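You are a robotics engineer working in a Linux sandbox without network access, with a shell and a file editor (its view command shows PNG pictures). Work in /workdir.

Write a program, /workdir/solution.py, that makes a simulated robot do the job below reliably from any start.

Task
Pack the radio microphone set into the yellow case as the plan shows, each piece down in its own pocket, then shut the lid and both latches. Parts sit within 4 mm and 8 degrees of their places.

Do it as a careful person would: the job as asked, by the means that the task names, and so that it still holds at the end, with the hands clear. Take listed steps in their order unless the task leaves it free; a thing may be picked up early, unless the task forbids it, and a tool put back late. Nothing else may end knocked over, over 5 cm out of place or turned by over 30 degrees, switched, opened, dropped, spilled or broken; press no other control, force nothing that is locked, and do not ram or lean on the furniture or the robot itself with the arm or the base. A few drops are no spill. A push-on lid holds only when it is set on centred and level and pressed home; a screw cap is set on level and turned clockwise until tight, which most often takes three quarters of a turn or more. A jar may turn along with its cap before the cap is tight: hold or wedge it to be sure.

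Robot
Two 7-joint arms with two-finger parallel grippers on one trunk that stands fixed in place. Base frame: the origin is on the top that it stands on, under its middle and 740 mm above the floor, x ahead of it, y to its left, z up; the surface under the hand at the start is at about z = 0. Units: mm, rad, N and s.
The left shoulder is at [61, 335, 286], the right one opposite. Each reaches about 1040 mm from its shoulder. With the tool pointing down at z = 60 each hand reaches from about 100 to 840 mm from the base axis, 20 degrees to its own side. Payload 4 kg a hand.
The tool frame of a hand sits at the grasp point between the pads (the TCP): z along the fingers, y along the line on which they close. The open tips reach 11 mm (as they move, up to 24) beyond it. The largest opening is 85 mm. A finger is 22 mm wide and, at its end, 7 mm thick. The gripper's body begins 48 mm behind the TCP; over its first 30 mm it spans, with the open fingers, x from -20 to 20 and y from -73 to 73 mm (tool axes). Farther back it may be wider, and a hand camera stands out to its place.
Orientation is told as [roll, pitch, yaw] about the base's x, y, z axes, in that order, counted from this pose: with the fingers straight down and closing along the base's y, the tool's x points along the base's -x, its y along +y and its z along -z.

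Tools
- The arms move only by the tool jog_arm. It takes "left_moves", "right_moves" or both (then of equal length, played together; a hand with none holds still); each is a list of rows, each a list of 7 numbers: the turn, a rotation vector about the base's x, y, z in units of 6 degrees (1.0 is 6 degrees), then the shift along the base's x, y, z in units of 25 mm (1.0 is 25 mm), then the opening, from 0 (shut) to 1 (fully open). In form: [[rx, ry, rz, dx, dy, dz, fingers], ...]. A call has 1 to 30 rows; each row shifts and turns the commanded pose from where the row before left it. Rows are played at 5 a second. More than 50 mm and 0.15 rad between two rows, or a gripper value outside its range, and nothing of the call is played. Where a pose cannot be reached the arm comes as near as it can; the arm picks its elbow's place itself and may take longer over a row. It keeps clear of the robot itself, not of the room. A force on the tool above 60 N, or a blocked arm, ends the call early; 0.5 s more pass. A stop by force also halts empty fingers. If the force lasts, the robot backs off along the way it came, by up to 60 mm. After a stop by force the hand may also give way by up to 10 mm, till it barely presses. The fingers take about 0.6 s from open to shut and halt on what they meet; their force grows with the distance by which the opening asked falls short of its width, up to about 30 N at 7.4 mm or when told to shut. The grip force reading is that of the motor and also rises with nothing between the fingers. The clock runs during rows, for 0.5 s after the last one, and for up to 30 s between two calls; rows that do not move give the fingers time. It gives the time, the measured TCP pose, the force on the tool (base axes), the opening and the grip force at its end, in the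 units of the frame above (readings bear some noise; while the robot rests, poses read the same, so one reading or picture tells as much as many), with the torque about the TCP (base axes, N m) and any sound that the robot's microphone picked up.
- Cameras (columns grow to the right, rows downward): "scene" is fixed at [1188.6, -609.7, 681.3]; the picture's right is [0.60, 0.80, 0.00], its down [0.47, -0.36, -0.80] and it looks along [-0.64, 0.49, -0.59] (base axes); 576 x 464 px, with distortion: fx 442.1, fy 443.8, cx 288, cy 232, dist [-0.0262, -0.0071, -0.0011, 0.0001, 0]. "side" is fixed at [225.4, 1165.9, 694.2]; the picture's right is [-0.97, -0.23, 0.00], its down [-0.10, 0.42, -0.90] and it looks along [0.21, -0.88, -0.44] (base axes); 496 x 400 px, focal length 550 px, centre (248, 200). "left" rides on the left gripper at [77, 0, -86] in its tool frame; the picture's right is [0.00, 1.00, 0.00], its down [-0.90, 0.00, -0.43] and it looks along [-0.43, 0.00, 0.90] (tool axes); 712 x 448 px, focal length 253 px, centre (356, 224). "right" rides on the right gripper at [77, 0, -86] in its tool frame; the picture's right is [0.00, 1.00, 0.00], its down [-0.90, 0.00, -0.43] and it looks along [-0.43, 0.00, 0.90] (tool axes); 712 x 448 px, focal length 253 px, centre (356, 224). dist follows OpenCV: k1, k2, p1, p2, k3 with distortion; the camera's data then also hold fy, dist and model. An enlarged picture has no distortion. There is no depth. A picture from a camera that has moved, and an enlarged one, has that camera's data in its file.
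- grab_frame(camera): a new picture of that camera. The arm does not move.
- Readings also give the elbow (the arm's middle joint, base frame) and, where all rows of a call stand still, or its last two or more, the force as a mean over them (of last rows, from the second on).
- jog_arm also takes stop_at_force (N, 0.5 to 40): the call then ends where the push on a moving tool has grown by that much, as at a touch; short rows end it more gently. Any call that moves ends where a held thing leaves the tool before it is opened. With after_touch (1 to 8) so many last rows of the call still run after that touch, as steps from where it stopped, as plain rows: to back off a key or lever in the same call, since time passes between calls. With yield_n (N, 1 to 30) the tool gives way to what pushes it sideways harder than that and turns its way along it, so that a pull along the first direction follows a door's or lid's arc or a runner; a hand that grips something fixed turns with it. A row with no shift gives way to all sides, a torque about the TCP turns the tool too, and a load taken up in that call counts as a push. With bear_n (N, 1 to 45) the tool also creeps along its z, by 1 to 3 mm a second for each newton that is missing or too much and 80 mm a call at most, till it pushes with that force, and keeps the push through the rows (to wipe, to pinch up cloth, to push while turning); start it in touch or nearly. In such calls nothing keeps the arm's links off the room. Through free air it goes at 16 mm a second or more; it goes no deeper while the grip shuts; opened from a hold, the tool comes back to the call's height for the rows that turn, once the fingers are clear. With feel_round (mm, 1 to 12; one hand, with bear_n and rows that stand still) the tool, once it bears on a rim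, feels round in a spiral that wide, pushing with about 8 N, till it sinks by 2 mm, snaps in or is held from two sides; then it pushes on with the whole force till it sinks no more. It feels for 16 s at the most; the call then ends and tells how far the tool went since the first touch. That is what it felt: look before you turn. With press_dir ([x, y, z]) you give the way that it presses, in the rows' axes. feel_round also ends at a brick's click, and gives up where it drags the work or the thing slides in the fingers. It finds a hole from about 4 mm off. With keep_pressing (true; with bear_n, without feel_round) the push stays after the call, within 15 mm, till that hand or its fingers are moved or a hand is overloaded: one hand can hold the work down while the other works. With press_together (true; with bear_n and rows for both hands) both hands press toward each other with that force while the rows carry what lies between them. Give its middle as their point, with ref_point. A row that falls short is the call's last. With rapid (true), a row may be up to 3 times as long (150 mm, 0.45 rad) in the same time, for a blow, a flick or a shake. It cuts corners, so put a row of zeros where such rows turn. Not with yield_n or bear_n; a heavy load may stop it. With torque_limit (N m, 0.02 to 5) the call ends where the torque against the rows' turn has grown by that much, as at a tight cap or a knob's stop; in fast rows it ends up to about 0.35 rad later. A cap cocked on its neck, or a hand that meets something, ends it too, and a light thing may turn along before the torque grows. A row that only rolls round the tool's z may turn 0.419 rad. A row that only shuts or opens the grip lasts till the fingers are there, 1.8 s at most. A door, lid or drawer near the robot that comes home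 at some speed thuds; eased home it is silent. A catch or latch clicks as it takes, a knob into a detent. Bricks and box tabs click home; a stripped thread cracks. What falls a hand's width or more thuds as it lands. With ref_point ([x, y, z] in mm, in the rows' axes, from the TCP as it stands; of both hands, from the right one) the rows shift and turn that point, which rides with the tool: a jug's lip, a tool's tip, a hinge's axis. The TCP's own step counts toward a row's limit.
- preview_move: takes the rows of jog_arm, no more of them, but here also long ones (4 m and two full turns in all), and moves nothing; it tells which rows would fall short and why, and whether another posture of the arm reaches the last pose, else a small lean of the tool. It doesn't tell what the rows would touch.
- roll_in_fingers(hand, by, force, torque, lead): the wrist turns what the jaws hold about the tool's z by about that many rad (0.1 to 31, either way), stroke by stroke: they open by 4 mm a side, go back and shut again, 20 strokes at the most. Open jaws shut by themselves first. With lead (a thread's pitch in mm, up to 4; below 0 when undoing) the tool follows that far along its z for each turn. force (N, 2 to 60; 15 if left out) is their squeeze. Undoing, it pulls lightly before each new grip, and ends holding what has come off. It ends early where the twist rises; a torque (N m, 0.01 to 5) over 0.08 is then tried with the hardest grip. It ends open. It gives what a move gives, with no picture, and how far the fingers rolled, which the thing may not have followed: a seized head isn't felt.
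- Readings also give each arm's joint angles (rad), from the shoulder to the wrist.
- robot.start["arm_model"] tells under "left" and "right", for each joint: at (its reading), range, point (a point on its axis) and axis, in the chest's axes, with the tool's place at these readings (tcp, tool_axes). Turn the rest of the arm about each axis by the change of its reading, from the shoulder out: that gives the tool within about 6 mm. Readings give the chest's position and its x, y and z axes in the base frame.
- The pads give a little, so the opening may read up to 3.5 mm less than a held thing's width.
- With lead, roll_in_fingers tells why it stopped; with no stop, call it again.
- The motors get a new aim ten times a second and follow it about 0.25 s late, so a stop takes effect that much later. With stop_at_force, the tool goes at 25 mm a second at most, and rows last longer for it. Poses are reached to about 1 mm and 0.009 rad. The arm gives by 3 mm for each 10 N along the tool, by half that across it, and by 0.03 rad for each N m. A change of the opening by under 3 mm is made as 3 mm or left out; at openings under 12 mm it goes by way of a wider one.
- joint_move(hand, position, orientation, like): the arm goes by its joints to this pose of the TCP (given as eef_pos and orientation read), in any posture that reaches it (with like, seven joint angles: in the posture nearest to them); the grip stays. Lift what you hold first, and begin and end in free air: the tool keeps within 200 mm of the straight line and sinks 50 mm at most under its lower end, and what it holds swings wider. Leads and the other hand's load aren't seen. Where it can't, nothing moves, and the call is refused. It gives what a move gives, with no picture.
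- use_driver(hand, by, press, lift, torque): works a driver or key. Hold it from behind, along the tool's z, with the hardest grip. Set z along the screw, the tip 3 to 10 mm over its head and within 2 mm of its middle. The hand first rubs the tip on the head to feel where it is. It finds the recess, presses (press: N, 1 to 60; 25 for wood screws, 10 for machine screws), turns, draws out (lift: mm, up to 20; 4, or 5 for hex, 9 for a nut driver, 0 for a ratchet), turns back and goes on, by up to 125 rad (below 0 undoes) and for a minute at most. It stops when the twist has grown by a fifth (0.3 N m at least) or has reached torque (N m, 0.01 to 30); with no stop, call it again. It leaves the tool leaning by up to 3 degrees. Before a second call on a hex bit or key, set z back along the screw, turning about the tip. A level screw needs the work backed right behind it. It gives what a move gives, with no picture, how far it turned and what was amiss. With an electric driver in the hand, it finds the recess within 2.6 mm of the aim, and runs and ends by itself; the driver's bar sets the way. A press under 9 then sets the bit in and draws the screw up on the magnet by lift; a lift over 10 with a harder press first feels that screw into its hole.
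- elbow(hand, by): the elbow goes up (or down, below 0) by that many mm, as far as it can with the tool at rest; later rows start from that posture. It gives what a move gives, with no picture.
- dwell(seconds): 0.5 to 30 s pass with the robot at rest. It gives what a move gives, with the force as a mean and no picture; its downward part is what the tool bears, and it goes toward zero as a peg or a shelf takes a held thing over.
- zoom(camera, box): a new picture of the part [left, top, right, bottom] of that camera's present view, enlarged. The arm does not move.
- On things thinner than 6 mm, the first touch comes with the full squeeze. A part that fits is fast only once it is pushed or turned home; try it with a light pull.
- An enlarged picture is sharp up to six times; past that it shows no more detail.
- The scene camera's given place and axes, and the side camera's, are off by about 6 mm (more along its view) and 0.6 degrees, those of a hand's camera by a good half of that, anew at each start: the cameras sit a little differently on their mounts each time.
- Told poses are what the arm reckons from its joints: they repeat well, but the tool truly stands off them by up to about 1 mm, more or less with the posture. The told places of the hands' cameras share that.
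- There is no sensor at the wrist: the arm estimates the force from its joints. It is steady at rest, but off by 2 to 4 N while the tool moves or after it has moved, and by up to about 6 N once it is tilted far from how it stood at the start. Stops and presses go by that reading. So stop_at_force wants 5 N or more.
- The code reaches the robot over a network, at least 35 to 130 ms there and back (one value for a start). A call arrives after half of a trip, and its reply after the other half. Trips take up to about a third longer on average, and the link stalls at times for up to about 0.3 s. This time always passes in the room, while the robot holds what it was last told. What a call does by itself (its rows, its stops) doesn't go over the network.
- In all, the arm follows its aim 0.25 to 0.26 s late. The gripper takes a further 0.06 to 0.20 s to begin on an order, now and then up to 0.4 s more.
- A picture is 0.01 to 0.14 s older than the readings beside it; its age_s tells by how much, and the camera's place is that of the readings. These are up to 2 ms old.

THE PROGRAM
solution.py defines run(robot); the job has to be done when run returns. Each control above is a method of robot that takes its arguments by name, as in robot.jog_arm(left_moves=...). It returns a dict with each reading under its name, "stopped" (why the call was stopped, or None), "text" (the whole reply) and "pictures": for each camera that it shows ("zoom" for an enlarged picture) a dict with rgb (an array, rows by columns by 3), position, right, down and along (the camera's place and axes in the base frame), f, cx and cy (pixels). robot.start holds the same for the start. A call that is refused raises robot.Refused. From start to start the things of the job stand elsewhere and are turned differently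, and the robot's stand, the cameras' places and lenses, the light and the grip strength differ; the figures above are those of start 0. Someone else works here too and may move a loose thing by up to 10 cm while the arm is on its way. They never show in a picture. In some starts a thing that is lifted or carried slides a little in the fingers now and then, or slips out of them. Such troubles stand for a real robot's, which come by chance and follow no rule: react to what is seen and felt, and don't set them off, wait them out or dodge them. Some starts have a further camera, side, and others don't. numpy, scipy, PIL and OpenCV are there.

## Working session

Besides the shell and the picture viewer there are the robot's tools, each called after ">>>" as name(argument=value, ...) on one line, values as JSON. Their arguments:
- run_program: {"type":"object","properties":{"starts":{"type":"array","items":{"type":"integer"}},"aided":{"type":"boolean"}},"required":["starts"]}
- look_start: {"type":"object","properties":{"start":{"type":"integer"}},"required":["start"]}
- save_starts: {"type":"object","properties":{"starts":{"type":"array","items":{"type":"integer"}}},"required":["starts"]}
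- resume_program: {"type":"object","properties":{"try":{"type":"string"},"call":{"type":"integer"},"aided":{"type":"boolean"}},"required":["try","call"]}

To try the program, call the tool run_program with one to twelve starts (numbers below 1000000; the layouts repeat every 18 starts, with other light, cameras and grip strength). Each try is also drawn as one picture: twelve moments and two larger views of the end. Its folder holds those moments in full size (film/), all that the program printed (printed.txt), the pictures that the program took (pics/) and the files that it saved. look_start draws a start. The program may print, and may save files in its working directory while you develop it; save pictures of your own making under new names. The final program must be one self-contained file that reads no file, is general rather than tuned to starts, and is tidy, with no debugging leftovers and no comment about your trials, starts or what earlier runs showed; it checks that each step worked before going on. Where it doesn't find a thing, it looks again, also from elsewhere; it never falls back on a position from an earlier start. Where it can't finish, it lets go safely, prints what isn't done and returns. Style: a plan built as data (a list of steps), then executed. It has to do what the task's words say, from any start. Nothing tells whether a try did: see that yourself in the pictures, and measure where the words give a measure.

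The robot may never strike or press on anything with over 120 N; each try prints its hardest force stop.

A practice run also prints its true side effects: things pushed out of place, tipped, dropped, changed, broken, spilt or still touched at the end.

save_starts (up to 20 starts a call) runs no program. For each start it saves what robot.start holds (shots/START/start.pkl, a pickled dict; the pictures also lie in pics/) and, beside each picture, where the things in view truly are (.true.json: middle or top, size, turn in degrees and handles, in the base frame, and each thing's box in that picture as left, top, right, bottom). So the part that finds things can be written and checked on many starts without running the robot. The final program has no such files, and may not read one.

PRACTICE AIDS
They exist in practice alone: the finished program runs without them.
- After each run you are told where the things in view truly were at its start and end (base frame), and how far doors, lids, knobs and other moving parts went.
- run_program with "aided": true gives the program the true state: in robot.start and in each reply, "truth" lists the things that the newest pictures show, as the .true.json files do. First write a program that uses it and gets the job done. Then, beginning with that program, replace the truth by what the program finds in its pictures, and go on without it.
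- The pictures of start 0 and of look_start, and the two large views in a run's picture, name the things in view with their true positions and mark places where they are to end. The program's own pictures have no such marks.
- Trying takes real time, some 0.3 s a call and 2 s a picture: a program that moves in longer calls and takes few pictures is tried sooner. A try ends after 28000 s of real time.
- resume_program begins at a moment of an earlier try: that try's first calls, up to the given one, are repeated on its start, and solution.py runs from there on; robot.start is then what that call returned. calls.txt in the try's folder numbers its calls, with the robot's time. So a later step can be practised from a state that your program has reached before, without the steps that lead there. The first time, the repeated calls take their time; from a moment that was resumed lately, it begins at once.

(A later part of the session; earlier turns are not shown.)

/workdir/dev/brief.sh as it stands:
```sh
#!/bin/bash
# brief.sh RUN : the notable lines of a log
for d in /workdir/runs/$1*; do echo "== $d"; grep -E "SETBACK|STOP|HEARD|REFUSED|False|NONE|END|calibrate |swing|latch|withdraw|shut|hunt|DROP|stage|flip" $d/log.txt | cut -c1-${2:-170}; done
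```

>>> run_program(starts=[18,19,21,26,31,25], aided=true)

```text
start 18: the program ran to its end; ended at 1260 s after 726 calls; force stops 0; side effects: none; picture: runs/018_start18/film.png
truly, at the start (base frame, mm): yellow case middle [400.0, -103.0, 31.0], turned 127.0 degrees; radio receiver middle [580.0, -452.0, 32.0], turned 132.0 degrees; mains adapter middle [127.0, 70.0, 28.0], turned 66.0 degrees; red belt pack middle [420.0, 153.0, 33.0], turned 131.0 degrees; blue belt pack middle [654.0, -235.0, 33.0], turned 28.0 degrees; spare cell middle [858.0, -301.0, 29.0], turned 42.0 degrees; spare cell middle [286.0, 151.0, 29.0], turned 6.0 degrees; windshield middle [531.0, -335.0, 30.0], turned -28.0 degrees; windshield middle [234.0, 108.0, 30.0], turned 117.0 degrees; red vocal microphone middle [748.0, -190.0, 19.0], turned -42.0 degrees; blue vocal microphone middle [309.0, 256.0, 19.0], turned 135.0 degrees; yellow case lid middle [254.0, -213.0, 183.0], turned to 100.0 degrees (shut 0.0, open 100.0); yellow case right latch middle [476.0, 78.0, 23.0], turned to 70.0 degrees (shut 0.0, open 70.0); packing plan middle [452.0, -555.0, 133.0], turned 135.0 degrees; yellow case left latch middle [595.0, -82.0, 23.0], turned to 70.0 degrees (shut 0.0, open 70.0)
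truly, at the end (base frame, mm): yellow case middle [400.0, -103.0, 31.0], turned 127.0 degrees; radio receiver middle [384.0, -209.0, 58.0], turned 127.0 degrees; mains adapter middle [311.0, -112.0, 54.0], turned 127.0 degrees; lapel tin middle [267.0, -52.0, 52.0], turned 127.0 degrees; red belt pack middle [449.0, -206.0, 59.0], turned 126.0 degrees; blue belt pack middle [403.0, -144.0, 59.0], turned 127.0 degrees; spare cell middle [357.0, -83.0, 55.0], turned 127.0 degrees; spare cell middle [318.0, -30.0, 55.0], turned 126.0 degrees; windshield middle [537.0, -148.0, 56.0], turned 99.0 degrees; windshield middle [353.0, 9.0, 56.0], turned 67.0 degrees; red vocal microphone middle [448.0, -118.0, 54.0], turned -53.0 degrees; blue vocal microphone middle [443.0, -21.0, 54.0], turned 126.0 degrees; packing plan middle [452.0, -555.0, 133.0], turned 135.0 degrees
truly, parts that move: yellow case lid turns from 0 (shut) to 100 (open) degrees: 100 at the start, -0 to 100 on the way, -0 at the end; yellow case right latch turns from 0 (shut) to 70 (open) degrees: 70 at the start, 0 to 70 on the way, 0 at the end; yellow case left latch turns from 0 (shut) to 70 (open) degrees: 70 at the start, -0 to 70 on the way, 0 at the end
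fill the inner cell pocket if that is easy: the spare cell has slid too far in the fingers
fill the tin pocket: the left hand was stopped: stopped in row 5 (left hand): the held thing left the tool; the commanded pose is now the measured one
set the lapel tin down: the lapel tin has slipped out of the fingers
fill the tin pocket: the lapel tin does not go into the tin pocket
fill the tin pocket: the left hand was stopped: stopped in row 30 (left hand): the held thing left the tool; the commanded pose is now the measured one
set the lapel tin down: the lapel tin has slipped out of the fingers
The set is packed, and the lid and both latches are shut.

start 19: the program ran to its end; ended at 894 s after 526 calls; force stops 0; side effects: none; picture: runs/018_start19/film.png
truly, at the start (base frame, mm): yellow case middle [459.0, -144.0, 31.0], turned 132.0 degrees; radio receiver middle [541.0, -444.0, 32.0], turned -43.0 degrees; mains adapter middle [240.0, 15.0, 28.0], turned -59.0 degrees; lapel tin middle [175.0, 194.0, 26.0], turned 147.0 degrees; red belt pack middle [302.0, 86.0, 33.0], turned 1.0 degrees; blue belt pack middle [629.0, -288.0, 33.0], turned -89.0 degrees; spare cell middle [700.0, -467.0, 29.0], turned 150.0 degrees; spare cell middle [200.0, 117.0, 29.0], turned -102.0 degrees; windshield middle [730.0, -377.0, 30.0], turned -80.0 degrees; windshield middle [72.0, 93.0, 30.0], turned 131.0 degrees; red vocal microphone middle [808.0, -257.0, 19.0], turned -40.0 degrees; blue vocal microphone middle [353.0, 205.0, 19.0], turned 136.0 degrees; yellow case lid middle [324.0, -267.0, 183.0], turned to 100.0 degrees (shut 0.0, open 100.0); yellow case right latch middle [516.0, 44.0, 23.0], turned to 70.0 degrees (shut 0.0, open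 70.0); yellow case left latch middle [651.0, -104.0, 23.0], turned to 70.0 degrees (shut 0.0, open 70.0); packing plan middle [433.0, -571.0, 133.0], turned 137.0 degrees
truly, at the end (base frame, mm): yellow case middle [459.0, -144.0, 31.0], turned 132.0 degrees; radio receiver middle [454.0, -251.0, 58.0], turned 132.0 degrees; mains adapter middle [371.0, -160.0, 54.0], turned 132.0 degrees; lapel tin middle [322.0, -106.0, 52.0], turned 132.0 degrees; red belt pack middle [517.0, -242.0, 59.0], turned 133.0 degrees; blue belt pack middle [466.0, -185.0, 59.0], turned 132.0 degrees; spare cell middle [414.0, -128.0, 55.0], turned 132.0 degrees; spare cell middle [369.0, -79.0, 55.0], turned 133.0 degrees; windshield middle [600.0, -175.0, 56.0], turned 53.0 degrees; windshield middle [402.0, -37.0, 56.0], turned -100.0 degrees; red vocal microphone middle [510.0, -154.0, 54.0], turned -47.0 degrees; blue vocal microphone middle [493.0, -58.0, 54.0], turned 132.0 degrees; packing plan middle [433.0, -571.0, 133.0], turned 137.0 degrees
truly, parts that move: yellow case lid turns from 0 (shut) to 100 (open) degrees: 100 at the start, -0 to 100 on the way, -0 at the end; yellow case right latch turns from 0 (shut) to 70 (open) degrees: 70 at the start, -0 to 70 on the way, 0 at the end; yellow case left latch turns from 0 (shut) to 70 (open) degrees: 70 at the start, -0 to 70 on the way, 0 at the end
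fill the front microphone pocket if that is easy: something on the table has moved
fill the front microphone pocket if that is easy: the left hand was stopped: stopped in row 6 (left hand): the held thing left the tool; the commanded pose is now the measured one
set the blue microphone down: the blue microphone has slipped out of the fingers
press the left latch home: the left hand was stopped: stopped in row 15 (right hand): the held thing left the tool; the commanded pose is now the measured one
press the left latch home: the right hand fell short
The set is packed, and the lid and both latches are shut.

start 21: the program ran to its end; ended at 876 s after 520 calls; force stops 0; side effects: none; picture: runs/018_start21/film.png
truly, at the start (base frame, mm): yellow case middle [396.0, -99.0, 31.0], turned 135.0 degrees; radio receiver middle [759.0, -381.0, 32.0], turned -180.0 degrees; mains adapter middle [136.0, -113.0, 28.0], turned 99.0 degrees; lapel tin middle [249.0, 125.0, 26.0], turned 95.0 degrees; red belt pack middle [187.0, 76.0, 33.0], turned -73.0 degrees; blue belt pack middle [585.0, -221.0, 33.0], turned 81.0 degrees; spare cell middle [525.0, -293.0, 29.0], turned 94.0 degrees; spare cell middle [152.0, 263.0, 29.0], turned -71.0 degrees; windshield middle [686.0, -263.0, 30.0], turned 28.0 degrees; windshield middle [127.0, 127.0, 30.0], turned 5.0 degrees; red vocal microphone middle [760.0, -207.0, 19.0], turned -44.0 degrees; blue vocal microphone middle [318.0, 241.0, 19.0], turned 129.0 degrees; yellow case lid middle [267.0, -228.0, 183.0], turned to 100.0 degrees (shut 0.0, open 100.0); packing plan middle [442.0, -516.0, 133.0], turned 134.0 degrees; yellow case right latch middle [445.0, 91.0, 23.0], turned to 70.0 degrees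 (shut 0.0, open 70.0); yellow case left latch middle [586.0, -50.0, 23.0], turned to 70.0 degrees (shut 0.0, open 70.0)
truly, at the end (base frame, mm): yellow case middle [396.0, -99.0, 31.0], turned 135.0 degrees; radio receiver middle [395.0, -205.0, 58.0], turned 135.0 degrees; mains adapter middle [310.0, -120.0, 54.0], turned 135.0 degrees; lapel tin middle [258.0, -69.0, 52.0], turned 135.0 degrees; red belt pack middle [458.0, -195.0, 59.0], turned 135.0 degrees; blue belt pack middle [405.0, -139.0, 59.0], turned 135.0 degrees; spare cell middle [305.0, -38.0, 55.0], turned 135.0 degrees; spare cell middle [350.0, -85.0, 55.0], turned 134.0 degrees; windshield middle [537.0, -124.0, 56.0], turned -111.0 degrees; windshield middle [333.0, 6.0, 56.0], turned -125.0 degrees; red vocal microphone middle [446.0, -107.0, 54.0], turned -45.0 degrees; blue vocal microphone middle [426.0, -11.0, 54.0], turned 135.0 degrees; packing plan middle [442.0, -516.0, 133.0], turned 134.0 degrees
truly, parts that move: yellow case lid turns from 0 (shut) to 100 (open) degrees: 100 at the start, -0 to 100 on the way, -0 at the end; yellow case right latch turns from 0 (shut) to 70 (open) degrees: 70 at the start, 0 to 70 on the way, 0 at the end; yellow case left latch turns from 0 (shut) to 70 (open) degrees: 70 at the start, 0 to 70 on the way, 0 at the end
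The set is packed, and the lid and both latches are shut.

start 26: the program ran to its end; ended at 998 s after 570 calls; force stops 0; side effects: none; picture: runs/018_start26/film.png
truly, at the start (base frame, mm): yellow case middle [388.0, -81.0, 31.0], turned 140.0 degrees; radio receiver middle [543.0, -430.0, 32.0], turned -69.0 degrees; mains adapter middle [140.0, 116.0, 28.0], turned -152.0 degrees; lapel tin middle [300.0, 141.0, 26.0], turned 131.0 degrees; red belt pack middle [148.0, 239.0, 33.0], turned -149.0 degrees; blue belt pack middle [320.0, -365.0, 33.0], turned 60.0 degrees; spare cell middle [722.0, -265.0, 29.0], turned 35.0 degrees; spare cell middle [165.0, 9.0, 29.0], turned -114.0 degrees; windshield middle [636.0, -364.0, 30.0], turned -48.0 degrees; windshield middle [8.0, 192.0, 30.0], turned 158.0 degrees; red vocal microphone middle [748.0, -182.0, 19.0], turned -40.0 degrees; blue vocal microphone middle [279.0, 271.0, 19.0], turned 127.0 degrees; yellow case lid middle [271.0, -221.0, 183.0], turned to 100.0 degrees (shut 0.0, open 100.0); yellow case right latch middle [420.0, 113.0, 23.0], turned to 70.0 degrees (shut 0.0, open 70.0); yellow case left latch middle [574.0, -16.0, 23.0], turned to 70.0 degrees (shut 0.0, open 70.0); packing plan middle [449.0, -604.0, 133.0], turned 131.0 degrees
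truly, at the end (base frame, mm): yellow case middle [388.0, -81.0, 31.0], turned 140.0 degrees; radio receiver middle [397.0, -188.0, 58.0], turned 140.0 degrees; mains adapter middle [304.0, -110.0, 54.0], turned 140.0 degrees; lapel tin middle [247.0, -62.0, 52.0], turned 140.0 degrees; red belt pack middle [459.0, -169.0, 59.0], turned 140.0 degrees; blue belt pack middle [401.0, -121.0, 59.0], turned 140.0 degrees; spare cell middle [342.0, -72.0, 55.0], turned 140.0 degrees; spare cell middle [291.0, -29.0, 55.0], turned 140.0 degrees; windshield middle [534.0, -92.0, 56.0], turned 178.0 degrees; windshield middle [317.0, 18.0, 56.0], turned 117.0 degrees; red vocal microphone middle [439.0, -84.0, 54.0], turned -40.0 degrees; blue vocal microphone middle [411.0, 10.0, 54.0], turned 140.0 degrees; packing plan middle [449.0, -604.0, 133.0], turned 131.0 degrees
truly, parts that move: yellow case lid turns from 0 (shut) to 100 (open) degrees: 100 at the start, -0 to 100 on the way, -0 at the end; yellow case right latch turns from 0 (shut) to 70 (open) degrees: 70 at the start, 0 to 70 on the way, 0 at the end; yellow case left latch turns from 0 (shut) to 70 (open) degrees: 70 at the start, 0 to 70 on the way, 0 at the end
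The set is packed, and the lid and both latches are shut.

start 31: the program ran to its end; ended at 1101 s after 636 calls; force stops 0; side effects: none; picture: runs/018_start31/film.png
truly, at the start (base frame, mm): yellow case middle [415.0, -100.0, 31.0], turned 135.0 degrees; radio receiver middle [637.0, -330.0, 32.0], turned -131.0 degrees; mains adapter middle [143.0, 279.0, 28.0], turned -116.0 degrees; lapel tin middle [141.0, 48.0, 26.0], turned -72.0 degrees; red belt pack middle [233.0, 50.0, 33.0], turned -44.0 degrees; blue belt pack middle [753.0, -410.0, 33.0], turned -170.0 degrees; spare cell middle [496.0, -314.0, 29.0], turned 161.0 degrees; spare cell middle [189.0, -41.0, 29.0], turned -131.0 degrees; windshield middle [559.0, 3.0, 30.0], turned -12.0 degrees; windshield middle [82.0, 129.0, 30.0], turned -133.0 degrees; red vocal microphone middle [741.0, -209.0, 19.0], turned -61.0 degrees; blue vocal microphone middle [281.0, 182.0, 19.0], turned 124.0 degrees; yellow case lid middle [285.0, -228.0, 183.0], turned to 100.0 degrees (shut 0.0, open 100.0); packing plan middle [418.0, -498.0, 133.0], turned 127.0 degrees; yellow case right latch middle [465.0, 90.0, 23.0], turned to 70.0 degrees (shut 0.0, open 70.0); yellow case left latch middle [606.0, -52.0, 23.0], turned to 70.0 degrees (shut 0.0, open 70.0)
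truly, at the end (base frame, mm): 
truly, parts that move: yellow case lid turns from 0 (shut) to 100 (open) degrees: 100 at the start, 100 to 100 on the way, 100 at the end; yellow case right latch turns from 0 (shut) to 70 (open) degrees: 70 at the start, 70 to 70 on the way, 70 at the end; yellow case left latch turns from 0 (shut) to 70 (open) degrees: 70 at the start, 70 to 70 on the way, 70 at the end
fill the right windshield pocket if that is easy: the fingers missed the windshield
fill the right windshield pocket if that is easy: the left hand was stopped: stopped in row 4 (left hand): the held thing left the tool; the commanded pose is now the measured one
fill the left windshield pocket if that is easy: the fingers missed the windshield
fill the outer belt pack pocket if that is easy: the right hand was stopped: stopped in row 5 (right hand): the held thing left the tool; the commanded pose is now the measured one
set the red belt pack down: the red belt pack has slipped out of the fingers
fill the adapter pocket: the right hand fell short
set the mains adapter down: the right hand fell short
set the mains adapter down: the right hand fell short
set the mains adapter down: the right hand fell short
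fill the adapter pocket: something on the table has moved
set the mains adapter down: the mains adapter does not show in the fingers
set the mains adapter down: the mains adapter does not show in the fingers
set the mains adapter down: the mains adapter does not show in the fingers
fill the adapter pocket: no hand has room to move the mains adapter
fill the adapter pocket: the left hand was stopped: stopped in row 6 (left hand): the held thing left the tool; the commanded pose is now the measured one
set the mains adapter down: the mains adapter has slipped out of the fingers
take the hands clear: the left hand has no clear way
Not done: fill the adapter pocket, fill the tin pocket, fill the receiver pocket, fill the outer cell pocket, fill the inner cell pocket, fill the outer belt pack pocket, fill the inner belt pack pocket, check the pockets, shut the lid, raise the left latch, raise the right latch, press the left latch home, press the right latch home, take the hands clear

start 25: the program ran to its end; ended at 1055 s after 581 calls; force stops 0; side effects: none; picture: runs/018_start25/film.png
truly, at the start (base frame, mm): yellow case middle [408.0, -121.0, 31.0], turned 131.0 degrees; radio receiver middle [801.0, -468.0, 32.0], turned 146.0 degrees; mains adapter middle [132.0, 10.0, 28.0], turned -120.0 degrees; lapel tin middle [250.0, 53.0, 26.0], turned -118.0 degrees; red belt pack middle [92.0, -229.0, 33.0], turned -6.0 degrees; blue belt pack middle [542.0, -372.0, 33.0], turned -168.0 degrees; spare cell middle [598.0, -403.0, 29.0], turned -139.0 degrees; windshield middle [613.0, -292.0, 30.0], turned -114.0 degrees; windshield middle [177.0, 128.0, 30.0], turned -109.0 degrees; red vocal microphone middle [726.0, -231.0, 19.0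], turned -42.0 degrees; blue vocal microphone middle [262.0, 175.0, 19.0], turned 136.0 degrees; yellow case lid middle [271.0, -241.0, 183.0], turned to 100.0 degrees (shut 0.0, open 100.0); packing plan middle [418.0, -570.0, 133.0], turned 132.0 degrees; yellow case right latch middle [470.0, 66.0, 23.0], turned to 70.0 degrees (shut 0.0, open 70.0); yellow case left latch middle [601.0, -85.0, 23.0], turned to 70.0 degrees (shut 0.0, open 70.0)
truly, at the end (base frame, mm): yellow case middle [408.0, -121.0, 31.0], turned 131.0 degrees; radio receiver middle [400.0, -228.0, 58.0], turned 131.0 degrees; mains adapter middle [320.0, -136.0, 54.0], turned 131.0 degrees; lapel tin middle [272.0, -80.0, 52.0], turned 130.0 degrees; red belt pack middle [464.0, -219.0, 59.0], turned 131.0 degrees; blue belt pack middle [413.0, -161.0, 59.0], turned 131.0 degrees; spare cell middle [321.0, -54.0, 55.0], turned 131.0 degrees; spare cell middle [363.0, -104.0, 55.0], turned 131.0 degrees; windshield middle [549.0, -155.0, 56.0], turned -164.0 degrees; windshield middle [354.0, -12.0, 56.0], turned 120.0 degrees; red vocal microphone middle [458.0, -131.0, 54.0], turned -49.0 degrees; blue vocal microphone middle [444.0, -35.0, 54.0], turned 131.0 degrees; packing plan middle [418.0, -570.0, 133.0], turned 132.0 degrees; yellow case lid middle [270.0, -241.0, 183.0], turned to 100.0 degrees (shut 0.0, open 100.0)
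truly, parts that move: yellow case lid turns from 0 (shut) to 100 (open) degrees: 100 at the start, 75.6 to 100 on the way, 100 at the end; yellow case right latch turns from 0 (shut) to 70 (open) degrees: 70 at the start, 70 to 70 on the way, 70 at the end; yellow case left latch turns from 0 (shut) to 70 (open) degrees: 70 at the start, 70 to 70 on the way, 70 at the end
fill the adapter pocket if that is easy: the right hand was stopped: stopped in row 7 (right hand): the held thing left the tool; the commanded pose is now the measured one
set the mains adapter down: the mains adapter has slipped out of the fingers
fill the adapter pocket if that is easy: something on the table has moved
fill the adapter pocket if that is easy: something on the table has moved
fill the adapter pocket if that is easy: something on the table has moved
fill the inner cell pocket: the fingers touched something at the spare cell
fill the inner cell pocket: the left hand fell short
fill the inner cell pocket: the left hand fell short
shut the lid: no hand gets to the lid
shut the lid: no hand gets to the lid
shut the lid: no hand gets to the lid
Not done: shut the lid, raise the left latch, raise the right latch, press the left latch home, press the right latch home, take the hands clear
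```

```bash
cd /workdir; ls runs | tail -7; bash dev/brief.sh 018_start31 200; bash dev/brief.sh 018_start25 200
```

```text
017_start2
018_start18
018_start19
018_start21
018_start25
018_start26
018_start31
== /workdir/runs/018_start31
[15 31s] hunt_case  
[40 92s] calibrate support 0.83 3742 
[144 274s] take SETBACK the fingers missed the windshield
[153 287s]   STOP jog_arm stopped in row 4 (left hand): the held thing left the tool; the commanded pose is now the measured one
[153 287s] take SETBACK the left hand was stopped: stopped in row 4 (left hand): the held thing left the tool; the commanded pose is now the measured one
[164 301s] set_down stage at [558.   2.  30.] 
[212 390s] take SETBACK the fingers missed the windshield
[234 420s]   STOP jog_arm stopped in row 6 (right hand): the held thing left the tool; the commanded pose is now the measured one
[238 424s] choose NONE 
[354 593s]   STOP jog_arm stopped in row 5 (right hand): the held thing left the tool; the commanded pose is now the measured one
[354 593s] take SETBACK the right hand was stopped: stopped in row 5 (right hand): the held thing left the tool; the commanded pose is now the measured one
[355 593s] watch_load SETBACK the red belt pack has slipped out of the fingers
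[412 669s] choose NONE 
[424 687s] set_down SETBACK the right hand fell short
[427 689s] set_down SETBACK the right hand fell short
[430 691s] set_down SETBACK the right hand fell short
[433 693s] set_down SETBACK the right hand fell short
[434 697s]   HEARD thud
[438 698s] review   #80 False [] 
[438 698s] take SETBACK something on the table has moved
[439 698s] watch_load SETBACK the mains adapter does not show in the fingers
[440 698s] watch_load SETBACK the mains adapter does not show in the fingers
[441 698s] watch_load SETBACK the mains adapter does not show in the fingers
[468 758s] set_down stage at [282. 181.  18.] 
[468 758s] restage stage True mains adapter cpu 5.8
[494 811s] set_down stage at [282. 181.  18.] 
[494 811s] restage stage True mains adapter cpu 6.0
[522 867s] set_down stage at [143. 279.  28.] 
[522 867s] restage stage True mains adapter cpu 4.2
[546 913s] set_down stage at [282. 181.  18.] 
[546 913s] restage stage True mains adapter cpu 11.4
[573 970s] set_down stage at [143. 279.  28.] 
[573 970s] restage stage True mains adapter cpu 4.9
[598 1026s] set_down stage at [282. 181.  35.] 
[598 1026s] restage stage True mains adapter cpu 11.3
[598 1026s] pack SETBACK no hand has room to move the mains adapter
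[621 1071s] set_down stage at [143. 279.  28.] 
[621 1071s] restage stage True mains adapter cpu 4.3
[635 1101s]   STOP jog_arm stopped in row 6 (left hand): the held thing left the tool; the commanded pose is now the measured one
[635 1101s] take SETBACK the left hand was stopped: stopped in row 6 (left hand): the held thing left the tool; the commanded pose is now the measured one
[636 1101s] watch_load SETBACK the mains adapter has slipped out of the fingers
[636 1101s] withdraw SETBACK the left hand has no clear way
[636 1101s] END cpu 118 pics 118
== /workdir/runs/018_start25
[15 32s] hunt_case  
[39 95s] calibrate support 0.79 3486 
[186 354s]   STOP jog_arm stopped in row 1 (right hand): the held thing left the tool; the commanded pose is now the measured one
[215 392s]   STOP jog_arm stopped in row 7 (right hand): the held thing left the tool; the commanded pose is now the measured one
[215 392s] insert SETBACK the right hand was stopped: stopped in row 7 (right hand): the held thing left the tool; the commanded pose is now the measured one
[216 392s] watch_load SETBACK the mains adapter has slipped out of the fingers
[223 403s] review   #54 False [('apter', '[-0.2 -1.  -0. ] -0.6')] 
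[223 403s] take SETBACK something on the table has moved
[230 418s] review   #57 False [('apter', '[-0.3 -1.4  0. ] -0.6')] 
[230 418s] take SETBACK something on the table has moved
[240 436s] review   #61 False [('apter', '[-0.1 -1.3  0. ] -0.5')] 
[240 436s] take SETBACK something on the table has moved
[327 575s] choose NONE 
[327 575s] choose NONE 
[378 644s] choose NONE 
[391 678s] take SETBACK the fingers touched something at the spare cell
[391 678s] choose NONE 
[401 696s] take SETBACK the left hand fell short
[401 696s] choose NONE 
[411 715s] take SETBACK the left hand fell short
[411 715s] choose NONE 
[433 753s] set_down stage at [176. 128.  29.] 
[433 753s] restage stage True spare cell cpu 2.0
[468 813s] choose NONE 
[468 813s] choose NONE 
[468 813s] restage stage False red belt pack 
[468 813s] choose NONE 
[468 813s] choose NONE 
[468 813s] restage stage False red belt pack 
[477 831s] swing_lid  
[479 837s] withdraw  
[503 894s] set_down stage at [  91. -228.   33.] 
[503 894s] restage stage True red belt pack cpu 2.2
[512 910s] swing_lid  
[516 914s] choose NONE 
[539 966s] set_down stage at [176. 128.  33.] 
[539 966s] restage stage True red belt pack cpu 2.4
[577 1039s] swing_lid SETBACK no hand gets to the lid
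[577 1039s] swing_lid SETBACK no hand gets to the lid
[577 1039s] swing_lid SETBACK no hand gets to the lid
[581 1055s] withdraw  
[581 1055s] END cpu 71 pics 109
```

View /workdir/runs/018_start31/film.png

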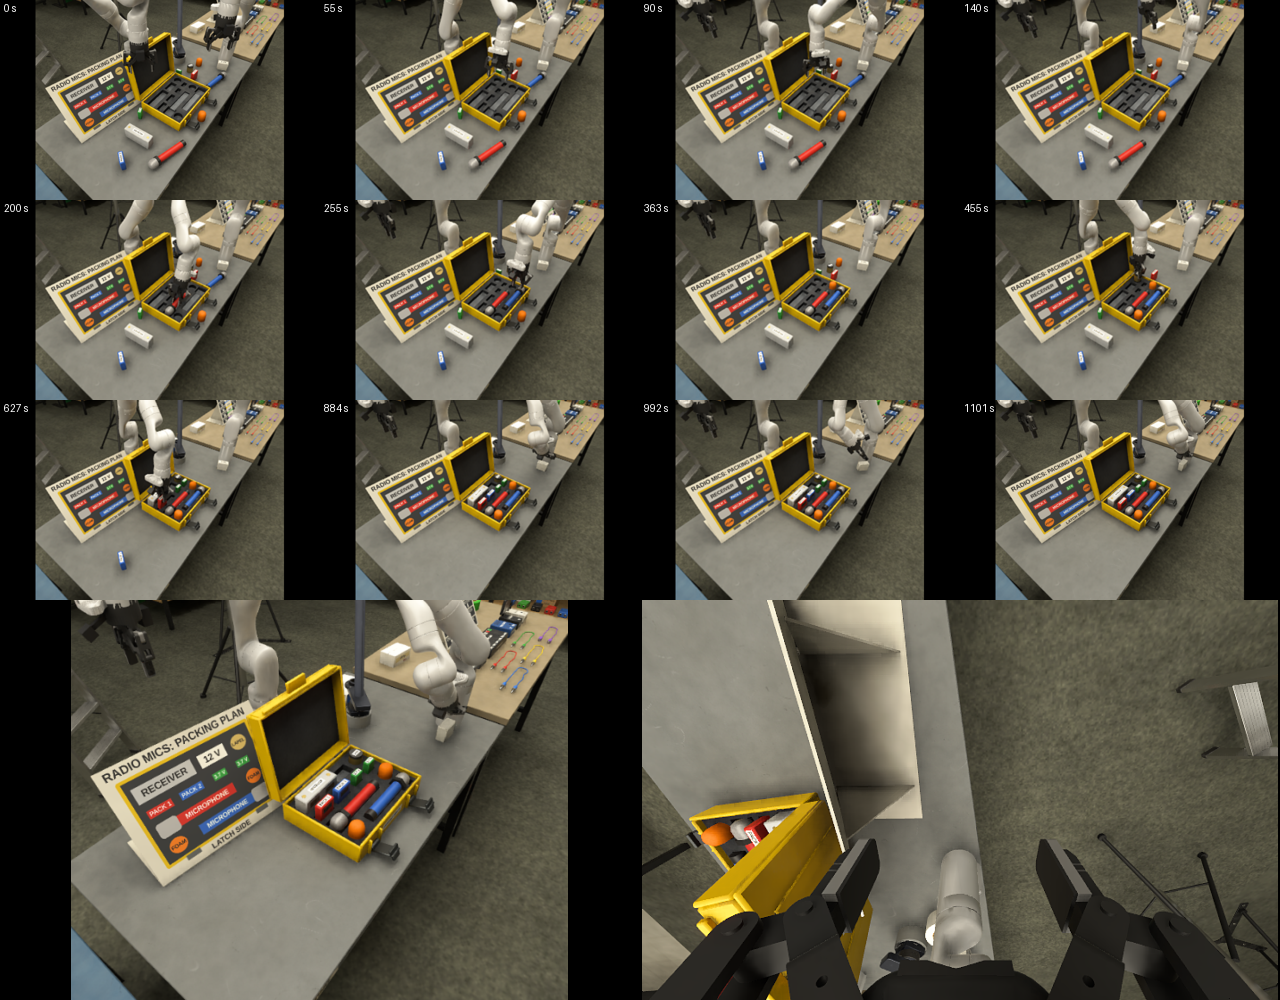

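```bash
cd /workdir; d=runs/018_start31; awk -F'[][ ]' '$2>=136 && $2<=166' $d/log.txt | cut -c1-190; echo; awk -F'[][ ]' '$2>=408 && $2<=500' $d/log.txt | cut -c1-190; echo; awk '($1>=140 && $1<=156)|| ($1>=420 && $1<=436)' $d/moves.txt | cut -c1-200
```

```text
[136 263s] review   #33 True [('hield', '[-0.2  0.7 -0. ] 11.4')] 
[140 269s] feel   short 0.8 [0.2 0.1 0.8] F [0.1 0.8 1.2] 
[144 274s] take SETBACK the fingers missed the windshield
[144 274s] choose windshield left [559.   4. 123.] [   0.   -0. -301.] w42 twist 0.0 tcost 0.0 legs 1 cpu 3.0
[147 279s] review   #34 True [('hield', '[-0.2  0.3 -0. ] 8.2')] 
[151 285s] feel   short 0.7 [0.6 0.1 0.4] F [0.  2.1 0.9] 
[153 287s]   STOP jog_arm stopped in row 4 (left hand): the held thing left the tool; the commanded pose is now the measured one
[153 287s] take SETBACK the left hand was stopped: stopped in row 4 (left hand): the held thing left the tool; the commanded pose is now the measured one
[154 287s] see_held   #35 windshield 0.85 shown 0.94 moved [11.3  0.1 20.8] [ -0.1 -10.    0. ] err [-6.4 -7.7 17.5] 7.8 tilt 0 
[157 291s] see_held   #36 windshield 0.37 shown 1.00 moved [-1.6  0.3 25. ] [-0.1  0.1  0. ] err [-2.4 -2.2 79.2] 10.5 tilt 0 
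[161 297s] feel   short 0.7 [ 0.6 -0.4 -0.2] F [0.5 2.3 1. ] 
[164 301s] set_down stage at [558.   2.  30.] 

[408 666s] feel   short 0.7 [0.  0.  0.7] F [ 1.7 -2.3  0. ] 
[412 669s] see_case   #75 True 0.93/108 case [ 413.7 -100.4] 134.68 err [-1.3 -0.4] -0.3 
[412 669s] sits   #75 True blue belt pack 0.91 shown 0.86 [ 0.1 -0.3 -1.4] seat-err [-1.9 -1.1  0. ] -0.3 tilt 0 
[412 669s] choose NONE 
[412 669s] choose mains adapter right [145. 277. 123.] [  0. -12. 154.] w70 twist 0.0 tcost -5.0 legs 1 
[415 675s] review   #76 True [('apter', '[-1.1 -0.6 -0. ] 0.5')] 
[419 680s] feel   short 0.2 [ 0.   0.1 -0.2] F [-0.3 -1.1  1.3] 
[420 682s] fingers   0 -> 69.9 
[424 687s] set_down SETBACK the right hand fell short
[425 687s] see_held   #77 mains adapter 0.76 shown 0.68 moved [-0.8  0.4  1.3] [-0.1 -0.3 -0. ] err [-1.8 -0.4 -0.5] 0.3 tilt 0 
[427 689s] set_down SETBACK the right hand fell short
[428 689s] see_held   #78 mains adapter 0.76 shown 0.68 moved [-0.  0.  0.] [-0. -0. -0.] err [-1.9 -0.4 -0.6] 0.3 tilt 0 
[430 691s] set_down SETBACK the right hand fell short
[431 691s] see_held   #79 mains adapter 0.76 shown 0.67 moved [-0.  -0.1  0. ] [-0.  0. -0.] err [-1.9 -0.4 -0.6] 0.3 tilt 0 
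[433 693s] set_down SETBACK the right hand fell short
[433 693s] choose mains adapter right [145. 278. 203.] [  0. -24. 168.] w70.0 twist 0.0 tcost -5.0 legs 1 cpu 2.4
[434 697s]   HEARD thud
[437 698s] match   #81 mains adapter 0.36 [123. 267.  28.] err [ 0.3 -5.2 -4. ] -172.6 tilt 51 
[437 698s] match   #81 mains adapter 0.47 [118. 272.  18.] err [ -5.1   0.  -14. ] 7.6 tilt 51 
[437 698s] read_label   [-0.05 -0.  ] 
[438 698s] match   #82 mains adapter 0.38 [125. 265.  28.] err [ 1.7 -7.  -4. ] -179.9 tilt 51 
[438 698s] match   #82 mains adapter 0.49 [111. 267.  18.] err [-12.4  -5.3 -14. ] 0.1 tilt 51 
[438 698s] read_label   [-0.05  0.03] 
[438 698s] review   #80 False [] 
[438 698s] take SETBACK something on the table has moved
[439 698s] see_held   #83 mains adapter 0.12 shown 0.89 moved [ 1.3 -0.4 -0.5] [ 0.  -0.1  0. ] err [ 17.6   6.5 150.7] 40.4 tilt 51 
[439 698s] watch_load SETBACK the mains adapter does not show in the fingers
[440 698s] see_held   #84 mains adapter 0.32 shown 0.99 moved [-21.3  -0.   -6.1] [  0.1 -30.1  -0.1] err [ -0.5   9.8 165. ] 40.5 tilt 51 
[440 698s] watch_load SETBACK the mains adapter does not show in the fingers
[441 698s] see_held   #85 mains adapter 0.13 shown 0.90 moved [ 1.4 -0.4 -0.5] [ 0.  -0.1  0. ] err [ 17.6   6.5 150.6] 40.4 tilt 51 
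[441 698s] watch_load SETBACK the mains adapter does not show in the fingers
[444 711s] visit right [199. 164. 225.] [ 26. 307.] share 0.62 
[446 711s] match   #87 mains adapter 0.47 [123. 274.  28.] err [ 1.8 -0.7 10. ] 177.2 tilt 90 
[446 711s] match   #87 mains adapter 0.90 [121. 275.  18.] err [-0.2 -0.4 -0. ] 179.9 tilt 90 
[446 711s] read_label   [ 0.07 -0.17] 
[446 711s] read_label   [-0.14  0.2 ] 
[446 711s] choose mains adapter right [124. 271. 103.] [  0. -24. 133.] w70.0 twist 0.0 tcost 16.796897888183594 legs 4 cpu 5.5
[450 728s] review   #88 True [('apter', '[-1.1  0.1 -0. ] 179.7 ')] 
[454 734s] feel   short 0.7 [0.1 0.6 0.3] F [ 0.9 -0.8  1.2] 
[455 735s] fingers   0 -> 69.9 
[461 748s] see_held   #89 mains adapter 0.74 shown 0.68 moved [ 1.2 -0.8  0.4] [ 0.1  0.1 -0. ] err [-0.4 -1.  -1. ] 179.9 tilt 90 
[465 754s] feel   short 2.5 [ 0.3 -0.   2.5] F [ 1.8 -3.5  5.4] 
[468 758s] set_down stage at [282. 181.  18.] 
[468 758s] restage stage True mains adapter cpu 5.8
[471 768s] visit right [214. 156. 212.] [ 14. 139.] share 0.61 
[473 768s] match   #91 mains adapter 0.53 [288. 174.  28.] err [ 6.  -7.9 10. ] -0.3 tilt 90 
[473 768s] match   #91 mains adapter 0.89 [281. 181.  18.] err [-0.8 -1.  -0. ] -0.6 tilt 90 
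[473 768s] read_label   [-0.09  0.02] 
[473 768s] read_label   [ 0.05 -0.03] 
[473 768s] choose mains adapter right [281. 181. 103.] [  0.  -0. 314.] w70.0 twist 0.0 tcost 16.796897888183594 legs 1 cpu 5.8
[477 785s] review   #92 True [('apter', '[-0.7  0.  -0. ] -0.7 ')] 
[481 790s] feel   short 0.5 [0.5 0.1 0. ] F [ 0.6 -2.1  0.5] 
[482 792s] fingers   0 -> 69.9 
[487 800s] see_held   #93 mains adapter 0.71 shown 0.74 moved [-1.8 -0.5  1.2] [-0.  -0.1  0. ] err [-1.2 -1.1 -0.7] -0.4 tilt 90 
[491 806s] feel   short 2.0 [0.6 0.  1.9] F [ 0.4 -0.6  3.1] 
[494 811s] set_down stage at [282. 181.  18.] 
[494 811s] restage stage True mains adapter cpu 6.0
[496 818s] visit right [247. 160. 238.] [ -2. 115.] share 0.61 
[498 818s] match   #95 mains adapter 0.41 [277. 175.  28.] err [-6.2 -6.5 10. ] -175.3 tilt 90 
[498 818s] match   #95 mains adapter 0.88 [282. 181.  18.] err [-0.8 -0.8 -0. ] -0.5 tilt 90 
[498 818s] read_label   [-0.08  0.06] 
[498 818s] read_label   [ 0.37 -0.26] 
[498 818s] choose mains adapter left [287. 186. 100.] [  -0.  -45. -135.] w70.0 twist 0.0 tcost -5.0 legs 1 cpu 3.4

141 270.6 jog_arm left 1 pos [558.9   3.9  49.9] err [0.4 0.7 2. ] open 30.3 F [-0.8, 1.2, 4.4] {} None ['fingers']
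142 271.6 jog_arm left 1 pos [559.2   3.8  48.4] err [0.7 0.6 0.5] open 70.3 F [0.1, 1.3, 0.7] {} None ['fingers']
143 273.4 jog_arm left 6 pos [558.5   3.4 124.1] err [0.  0.2 1.2] open 70.3 F [0.2, 1.3, -0.5] {} None ['take']
145 278.2 jog_arm left 1 pos [558.8   4.  123.5] err [-0.1  0.2  0.7] open 70.3 F [-0.6, 1.0, 1.2] {} None ['take']
148 280.1 jog_arm left 1 pos [559.    3.3  93.7] err [0.3 0.2 1.1] open 70.3 F [-0.3, 3.0, 1.3] {} None ['take']
150 283.8 jog_arm left 10 pos [559.4   3.5  48.5] err [0.7 0.4 1.2] open 70.3 F [0.2, 1.9, 1.0] {'stop_at_force': 8.0} None ['feel']
152 286.1 jog_arm left 1 pos [559.2   3.   49.1] err [ 0.5 -0.1  1.8] open 37.4 F [-1.1, 2.3, 3.0] {} None ['fingers']
153 287.3 jog_arm left 6 pos [558.7   3.9  86.7] err [  0.    0.8 -35.6] open 35.9 F [0.1, 1.3, 1.3] {} stopped in row 4 (left hand): the held thing left the tool; the commanded pose is now the measur
155 289.6 jog_arm left 4 pos [567.3  17.3 171.1] err [-0.  -0.1  0.4] open 35.9 F [0.6, 1.9, 0.3] {} None ['set_down']
420 682.0 jog_arm right 1 pos [143.4 278.5  48. ] err [ 0.6 -0.1 -0.1] open 69.9 F [0.6, -1.8, 4.8] {} None ['fingers']
421 683.8 jog_arm right 6 pos [143.1 278.4 122.6] err [ 0.3 -0.2 -0.5] open 69.9 F [1.0, -0.6, 0.1] {} None ['take']
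423 686.3 jog_arm right 6 pos [143.5 278.5 139.2] err [  0.3  -0.8 -13.4] open 69.9 F [-0.1, -0.1, -0.6] {} None ['set_down']
426 688.3 jog_arm right 3 pos [143.3 278.5 139.3] err [ -1.2  -1.6 -26.7] open 69.9 F [0.0, -0.1, -0.6] {} None ['set_down']
429 690.4 jog_arm right 3 pos [143.3 278.6 139.3] err [ -2.5  -2.3 -40.3] open 69.9 F [-0.1, -0.1, -0.6] {} None ['set_down']
432 692.3 jog_arm right 3 pos [143.3 278.5 139.3] err [ -3.9  -3.2 -53.9] open 69.9 F [-0.1, -0.1, -0.5] {} None ['set_down']
434 697.1 jog_arm right 3 pos [145.6 277.4 203. ] err [ -3.6  -3.6 -53.9] open 85.1 F [-0.4, -1.0, 1.0] {} None ['take']
```

```bash
cd /workdir; d=runs/018_start25; awk -F'[][ ]' '($2>=208 && $2<=250) || ($2>=378 && $2<=434) || $2>=478 && $2<=505 || $2>=560' $d/log.txt | cut -c1-190; awk '($1>=386 && $1<=412)' $d/moves.txt | cut -c1-200
```

```text
[211 385s] feel   short 0.6 [-0.2 -0.6 -0.1] F [-1.   1.4  0.8] 
[212 387s] fingers   0 -> 36.0 
[215 392s]   STOP jog_arm stopped in row 7 (right hand): the held thing left the tool; the commanded pose is now the measured one
[215 392s] insert SETBACK the right hand was stopped: stopped in row 7 (right hand): the held thing left the tool; the commanded pose is now the measured one
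[216 392s] see_held   #51 mains adapter 0.21 shown 0.60 moved [ 4.8  0.9 -3.5] [-0.1 -0.7  0.1] err [23.7  9.7 87.3] -13.4 tilt 0 
[216 392s] watch_load SETBACK the mains adapter has slipped out of the fingers
[218 398s] visit right [122.  -4. 246.] [ 25. 260.] share 0.55 
[220 398s] match   #53 mains adapter 0.92 [162.  21.  28.] err [-0.9 -1.1 -0. ] 179.5 tilt 0 
[220 398s] match   #53 mains adapter 0.92 [162.  21.  28.] err [-0.9 -1.1 -0. ] -0.5 tilt 0 
[220 398s] read_label   [-0.28  0.86] 
[220 398s] choose mains adapter right [162.  21. 128.] [ -0.   0. 221.] w36 twist 0.0 tcost 0.0 legs 1 
[223 403s] review   #54 False [('apter', '[-0.2 -1.  -0. ] -0.6')] 
[223 403s] take SETBACK something on the table has moved
[225 410s] visit right [142.  92. 223.] [  2. 129.] share 0.52 
[227 410s] match   #56 lapel tin 0.61 [249.  52.  26.] err [-0.8 -1.4  0. ] -179.6 tilt 0 
[227 410s] match   #56 lapel tin 0.28 [230.  69.  21.] err [-20.   16.3  -5. ] 91.3 tilt 0 
[227 410s] read_label   [-0.2   0.94] 
[227 410s] choose mains adapter right [163.  21. 128.] [ -0.   0. 221.] w36 twist 0.0 tcost 0.0 legs 1 
[230 418s] review   #57 False [('apter', '[-0.3 -1.4  0. ] -0.6')] 
[230 418s] take SETBACK something on the table has moved
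[232 425s] visit right [279.  62. 208.] [  9. 311.] share 0.50 
[235 430s] visit right [139.  36. 213.] [ 10. 266.] share 0.49 
[237 430s] match   #60 lapel tin 0.65 [249.  52.  26.] err [-1.1 -1.3  0. ] -179.7 tilt 0 
[237 430s] match   #60 lapel tin 0.26 [251.  64.  21.] err [ 1.2 10.8 -5. ] -0.3 tilt 0 
[237 430s] read_label   [-0.17  0.92] 
[237 430s] choose mains adapter right [163.  21. 128.] [ -0.   0. 221.] w36 twist 0.0 tcost 0.0 legs 1 
[240 436s] review   #61 False [('apter', '[-0.1 -1.3  0. ] -0.5')] 
[240 436s] take SETBACK something on the table has moved
[242 443s] visit right [192.  44. 220.] [ 15. 140.] share 0.49 
[246 456s] visit right [227. 138. 250.] [ 19. 355.] share 0.53 
[248 456s] match   #64 lapel tin 0.58 [249.  52.  26.] err [-1.4 -1.2  0. ] -179.8 tilt 0 
[248 456s] match   #64 lapel tin 0.24 [236.  61.  21.] err [-14.4   8.4  -5. ] -101.3 tilt 0 
[248 456s] read_label   [-0.18  0.94] 
[248 456s] choose lapel tin right [249.  52. 126.] [ -0.   0. 242.] w42 twist 0.0 tcost 0.0 legs 1 cpu 1.7
[378 644s] see_case   #84 True 0.77/39 case [ 407.8 -122. ] 131.07 err [-0.2 -1. ] 0.1 
[378 644s] sits   #84 True mains adapter 0.90 shown 0.79 [-0.1  0.1  0.9] seat-err [ 0.3 -1.2  0. ] 0.1 tilt 0 
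[378 644s] choose NONE 
[378 644s] choose spare cell left [ -5. -89. 131.] [  -0.  -24. -223.] w36 twist 0.0 tcost -3.850646495819092 legs 4 
[385 669s] review   #85 True [(' cell', '[-0.7 -0.  -0. ] -0.0')] 
[389 675s] feel   short 5.0 [-0.1 -0.   5. ] F [-0.9 -1.   1.2] 
[391 678s] take SETBACK the fingers touched something at the spare cell
[391 678s] choose NONE 
[391 678s] choose spare cell left [ -5. -90. 131.] [  -0.  -24. -223.] w36 twist 0.0 tcost -3.850646495819092 legs 1 
[395 688s] review   #86 True [(' cell', '[-0.9  0.1 -0. ] 0.1')] 
[399 693s] feel   short 5.8 [-0.1  0.6  5.7] F [-0.4  0.2  1.8] 
[401 696s] take SETBACK the left hand fell short
[401 696s] choose NONE 
[401 696s] choose spare cell left [ -5. -90. 131.] [  -0.  -24. -223.] w36 twist 0.0 tcost -3.850646495819092 legs 1 
[405 706s] review   #87 True [(' cell', '[-0.8  0.2 -0. ] 0.7')] 
[409 712s] feel   short 5.6 [-1.  -0.2  5.5] F [-0.2 -0.4  1.7] 
[411 715s] take SETBACK the left hand fell short
[411 715s] choose NONE 
[411 715s] choose spare cell left [ -5. -90. 131.] [  -0.  -24. -222.] w36 twist 0.0 tcost -3.850646495819092 legs 1 
[415 725s] review   #88 True [(' cell', '[-1.1  0.1 -0. ] 0.3')] 
[419 730s] feel   short 0.8 [-0.3 -0.5 -0.5] F [-1.1 -0.4  1.3] 
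[420 731s] fingers   0 -> 36.0 
[426 743s] see_held   #89 spare cell 0.59 shown 0.73 moved [-0.3  0.9  5.3] [-0.3  0.2  0.1] err [-2.7  1.6 -2.1] -0.4 tilt 1 
[430 749s] feel   short 0.7 [ 0.  -0.5  0.5] F [-0.1 -0.1  2.2] 
[433 753s] set_down stage at [176. 128.  29.] 
[433 753s] restage stage True spare cell cpu 2.0
[479 837s] withdraw  
[479 837s] choose red belt pack left [  91. -226.  136.] [   0.  -12. -456.] w58 twist 0.0 tcost -3.501448154449463 legs 4 
[484 858s] review   #96 True [(' pack', '[-0.8  0.1 -0. ] 0.3')] 
[488 864s] feel   short 0.9 [ 0.5 -0.4 -0.6] F [-1.1 -0.5  0.6] 
[489 865s] fingers   0 -> 58.0 
[496 885s] see_held   #97 red belt pack 0.72 shown 0.78 moved [-1.4 -0.5  1.5] [-0.  -0.3  0.2] err [-1.8 -1.3 -1.9] 0.0 tilt 0 
[500 891s] feel   short 1.6 [0.6 0.1 1.5] F [-0.7 -1.2  4. ] 
[503 894s] set_down stage at [  91. -228.   33.] 
[503 894s] restage stage True red belt pack cpu 2.2
[560 1013s] see_held   #105 red belt pack 0.90 shown 0.68 moved [-0.1  0.9  1.1] [-0.1 -0.1  0.1] err [-0.2 -1.2 -1.1] 0.2 tilt 0 
[560 1013s] see_case   #105 True 0.86/98 case [ 407.2 -120.1] 131.07 err [-0.8  0.9] 0.1 
[565 1018s] see_held   #106 red belt pack 0.87 shown 0.69 moved [ 0.2 -0.4  0.1] [-0.  -0.2  0. ] err [ 0.5 -0.6 -1.2] -0.3 tilt 0 
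[565 1018s] see_case   #106 True 0.87/67 case [ 407.  -120.9] 131.00 err [-1.   0.1] 0.0 
[569 1023s] feel   short 0.6 [ 0.3  0.4 -0.1] F [-1.4  1.6  1.5] 
[573 1026s] see_case   #107 True 0.69/26 case [ 407. -121.] 130.99 err [-1.  0.] -0.0 
[573 1026s] sits   #107 True red belt pack 0.91 shown 0.88 [-0.4 -0.5  0.8] seat-err [-0.1 -1.1  0. ] -0.0 tilt 0 
[576 1039s] visit right [ 417. -196.  240.] [  8. 366.] share 0.96 
[577 1039s] see_case   #108 True 0.93/134 case [ 407.5 -122.1] 131.05 err [-0.5 -1.1] 0.0 
[577 1039s] sits   #108 True red microphone 0.87 shown 0.99 [0.4 0.3 0.3] seat-err [-0.7 -2.3 -0.5] 0.0 tilt 15 
[577 1039s] sits   #108 True blue belt pack 0.84 shown 0.78 [ 0.   0.4 -0.3] seat-err [ 0.3 -1.3 -0. ] 0.0 tilt 0 
[577 1039s] sits   #108 True spare cell 0.58 shown 0.70 [-0.7  0.2 -2.3] seat-err [-1.2 -0.9  0. ] 0.0 tilt 0 
[577 1039s] sits   #108 True windshield 0.74 shown 0.61 [ 0.3 -0.3  1. ] seat-err [-0.3 -0.9  0. ] 115.0 tilt 0 
[577 1039s] sits   #108 True blue microphone 0.82 shown 0.90 [-0.2  1.3  1. ] seat-err [ 0.1 -0.8 -0.5] 0.0 tilt 15 
[577 1039s] sits   #108 True windshield 0.65 shown 0.59 [-0.3  0.6  0.6] seat-err [-1.3 -1.1  0. ] 101.0 tilt 0 
[577 1039s] sits   #108 True receiver 0.75 shown 1.00 [ 0.2 -0.   0.2] seat-err [-0.4 -0.7  0. ] 0.0 tilt 0 
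[577 1039s] sits   #108 True mains adapter 0.90 shown 0.80 [-0.1  0.3  1.7] seat-err [-0.  -1.2  0. ] 0.0 tilt 0 
[577 1039s] sits   #108 True lapel tin 0.78 shown 0.73 [-0.1 -0.3 -2. ] seat-err [-0.8 -1.3  0. ] 1.0 tilt 0 
[577 1039s] sits   #108 True spare cell 0.83 shown 0.74 [ 0.1  0.8 -0.9] seat-err [ 0.3 -0.8  0. ] 0.0 tilt 0 
[577 1039s] sits   #108 True red belt pack 0.87 shown 0.75 [ 1.2 -0.2 -0.3] seat-err [ 0.6 -2.2  0. ] 0.0 tilt 0 
[577 1039s] check_pockets  
[577 1039s] swing_lid SETBACK no hand gets to the lid
[577 1039s] swing_lid SETBACK no hand gets to the lid
[577 1039s] swing_lid SETBACK no hand gets to the lid
[581 1055s] withdraw  
[581 1055s] END cpu 71 pics 109
386 670.3 jog_arm left 1 pos [ -5.2 -90.  101.8] err [-0.4  0.7  0. ] open 64.4 F [-0.8, -0.1, 1.1] {} None ['take']
388 674.0 jog_arm left 10 pos [ -5.2 -90.5  61.6] err [-0.6  0.6  5.7] open 64.4 F [-0.5, -1.2, 1.6] {'stop_at_force': 8.0} None ['feel']
390 676.8 jog_arm left 6 pos [ -4.5 -90.6 136.6] err [0.1 0.5 5.7] open 64.4 F [-0.7, 0.6, -1.8] {} None ['take']
392 685.7 joint_move right 0 pos [ 260.1 -600.   385.4] err [ 0.4  0.6 -0.4] open 44.0 F [-0.8, 1.6, 0.8] {} None ['take']
393 686.5 jog_arm left 1 pos [ -5.5 -90.7 132.3] err [-0.5  0.4  6.3] open 64.4 F [-1.4, 0.9, 0.1] {} None ['take']
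396 688.8 jog_arm left 2 pos [ -5.3 -90.1 100.3] err [-0.5  0.7  5.4] open 64.4 F [-0.3, -0.4, 0.5] {} None ['take']
398 692.2 jog_arm left 9 pos [ -5.4 -89.5  61.9] err [-0.5  1.4 11.4] open 64.4 F [-0.5, 0.2, 1.8] {'stop_at_force': 8.0} None ['feel']
400 695.2 jog_arm left 6 pos [ -5.  -90.2 137.1] err [-0.1  0.7 11.6] open 64.4 F [-0.6, -1.0, -1.1] {} None ['take']
402 704.0 joint_move right 0 pos [ 259.9 -600.1  385.6] err [-0.2 -0.1  0.2] open 44.0 F [-0.3, 1.7, 2.7] {} None ['take']
403 704.8 jog_arm left 1 pos [ -6.1 -90.  131.4] err [-1.   1.1 11.6] open 64.4 F [-1.1, -0.4, -1.2] {} None ['take']
406 706.9 jog_arm left 1 pos [ -4.8 -90.  101.3] err [-0.6  1.3 11.7] open 64.4 F [-0.3, -1.2, 0.3] {} None ['take']
408 710.6 jog_arm left 10 pos [ -6.1 -90.3  61.7] err [-1.4  1.1 17.5] open 64.4 F [-0.2, -0.4, 1.7] {'stop_at_force': 8.0} None ['feel']
410 713.7 jog_arm left 6 pos [ -5.4 -90.5 137.6] err [-0.7  0.9 18.4] open 64.4 F [-1.9, 1.1, -0.7] {} None ['take']
412 722.5 joint_move right 0 pos [ 260.3 -600.2  386. ] err [ 0.4 -0.1  0.4] open 44.0 F [-1.8, 3.1, 1.1] {} None ['take']
```

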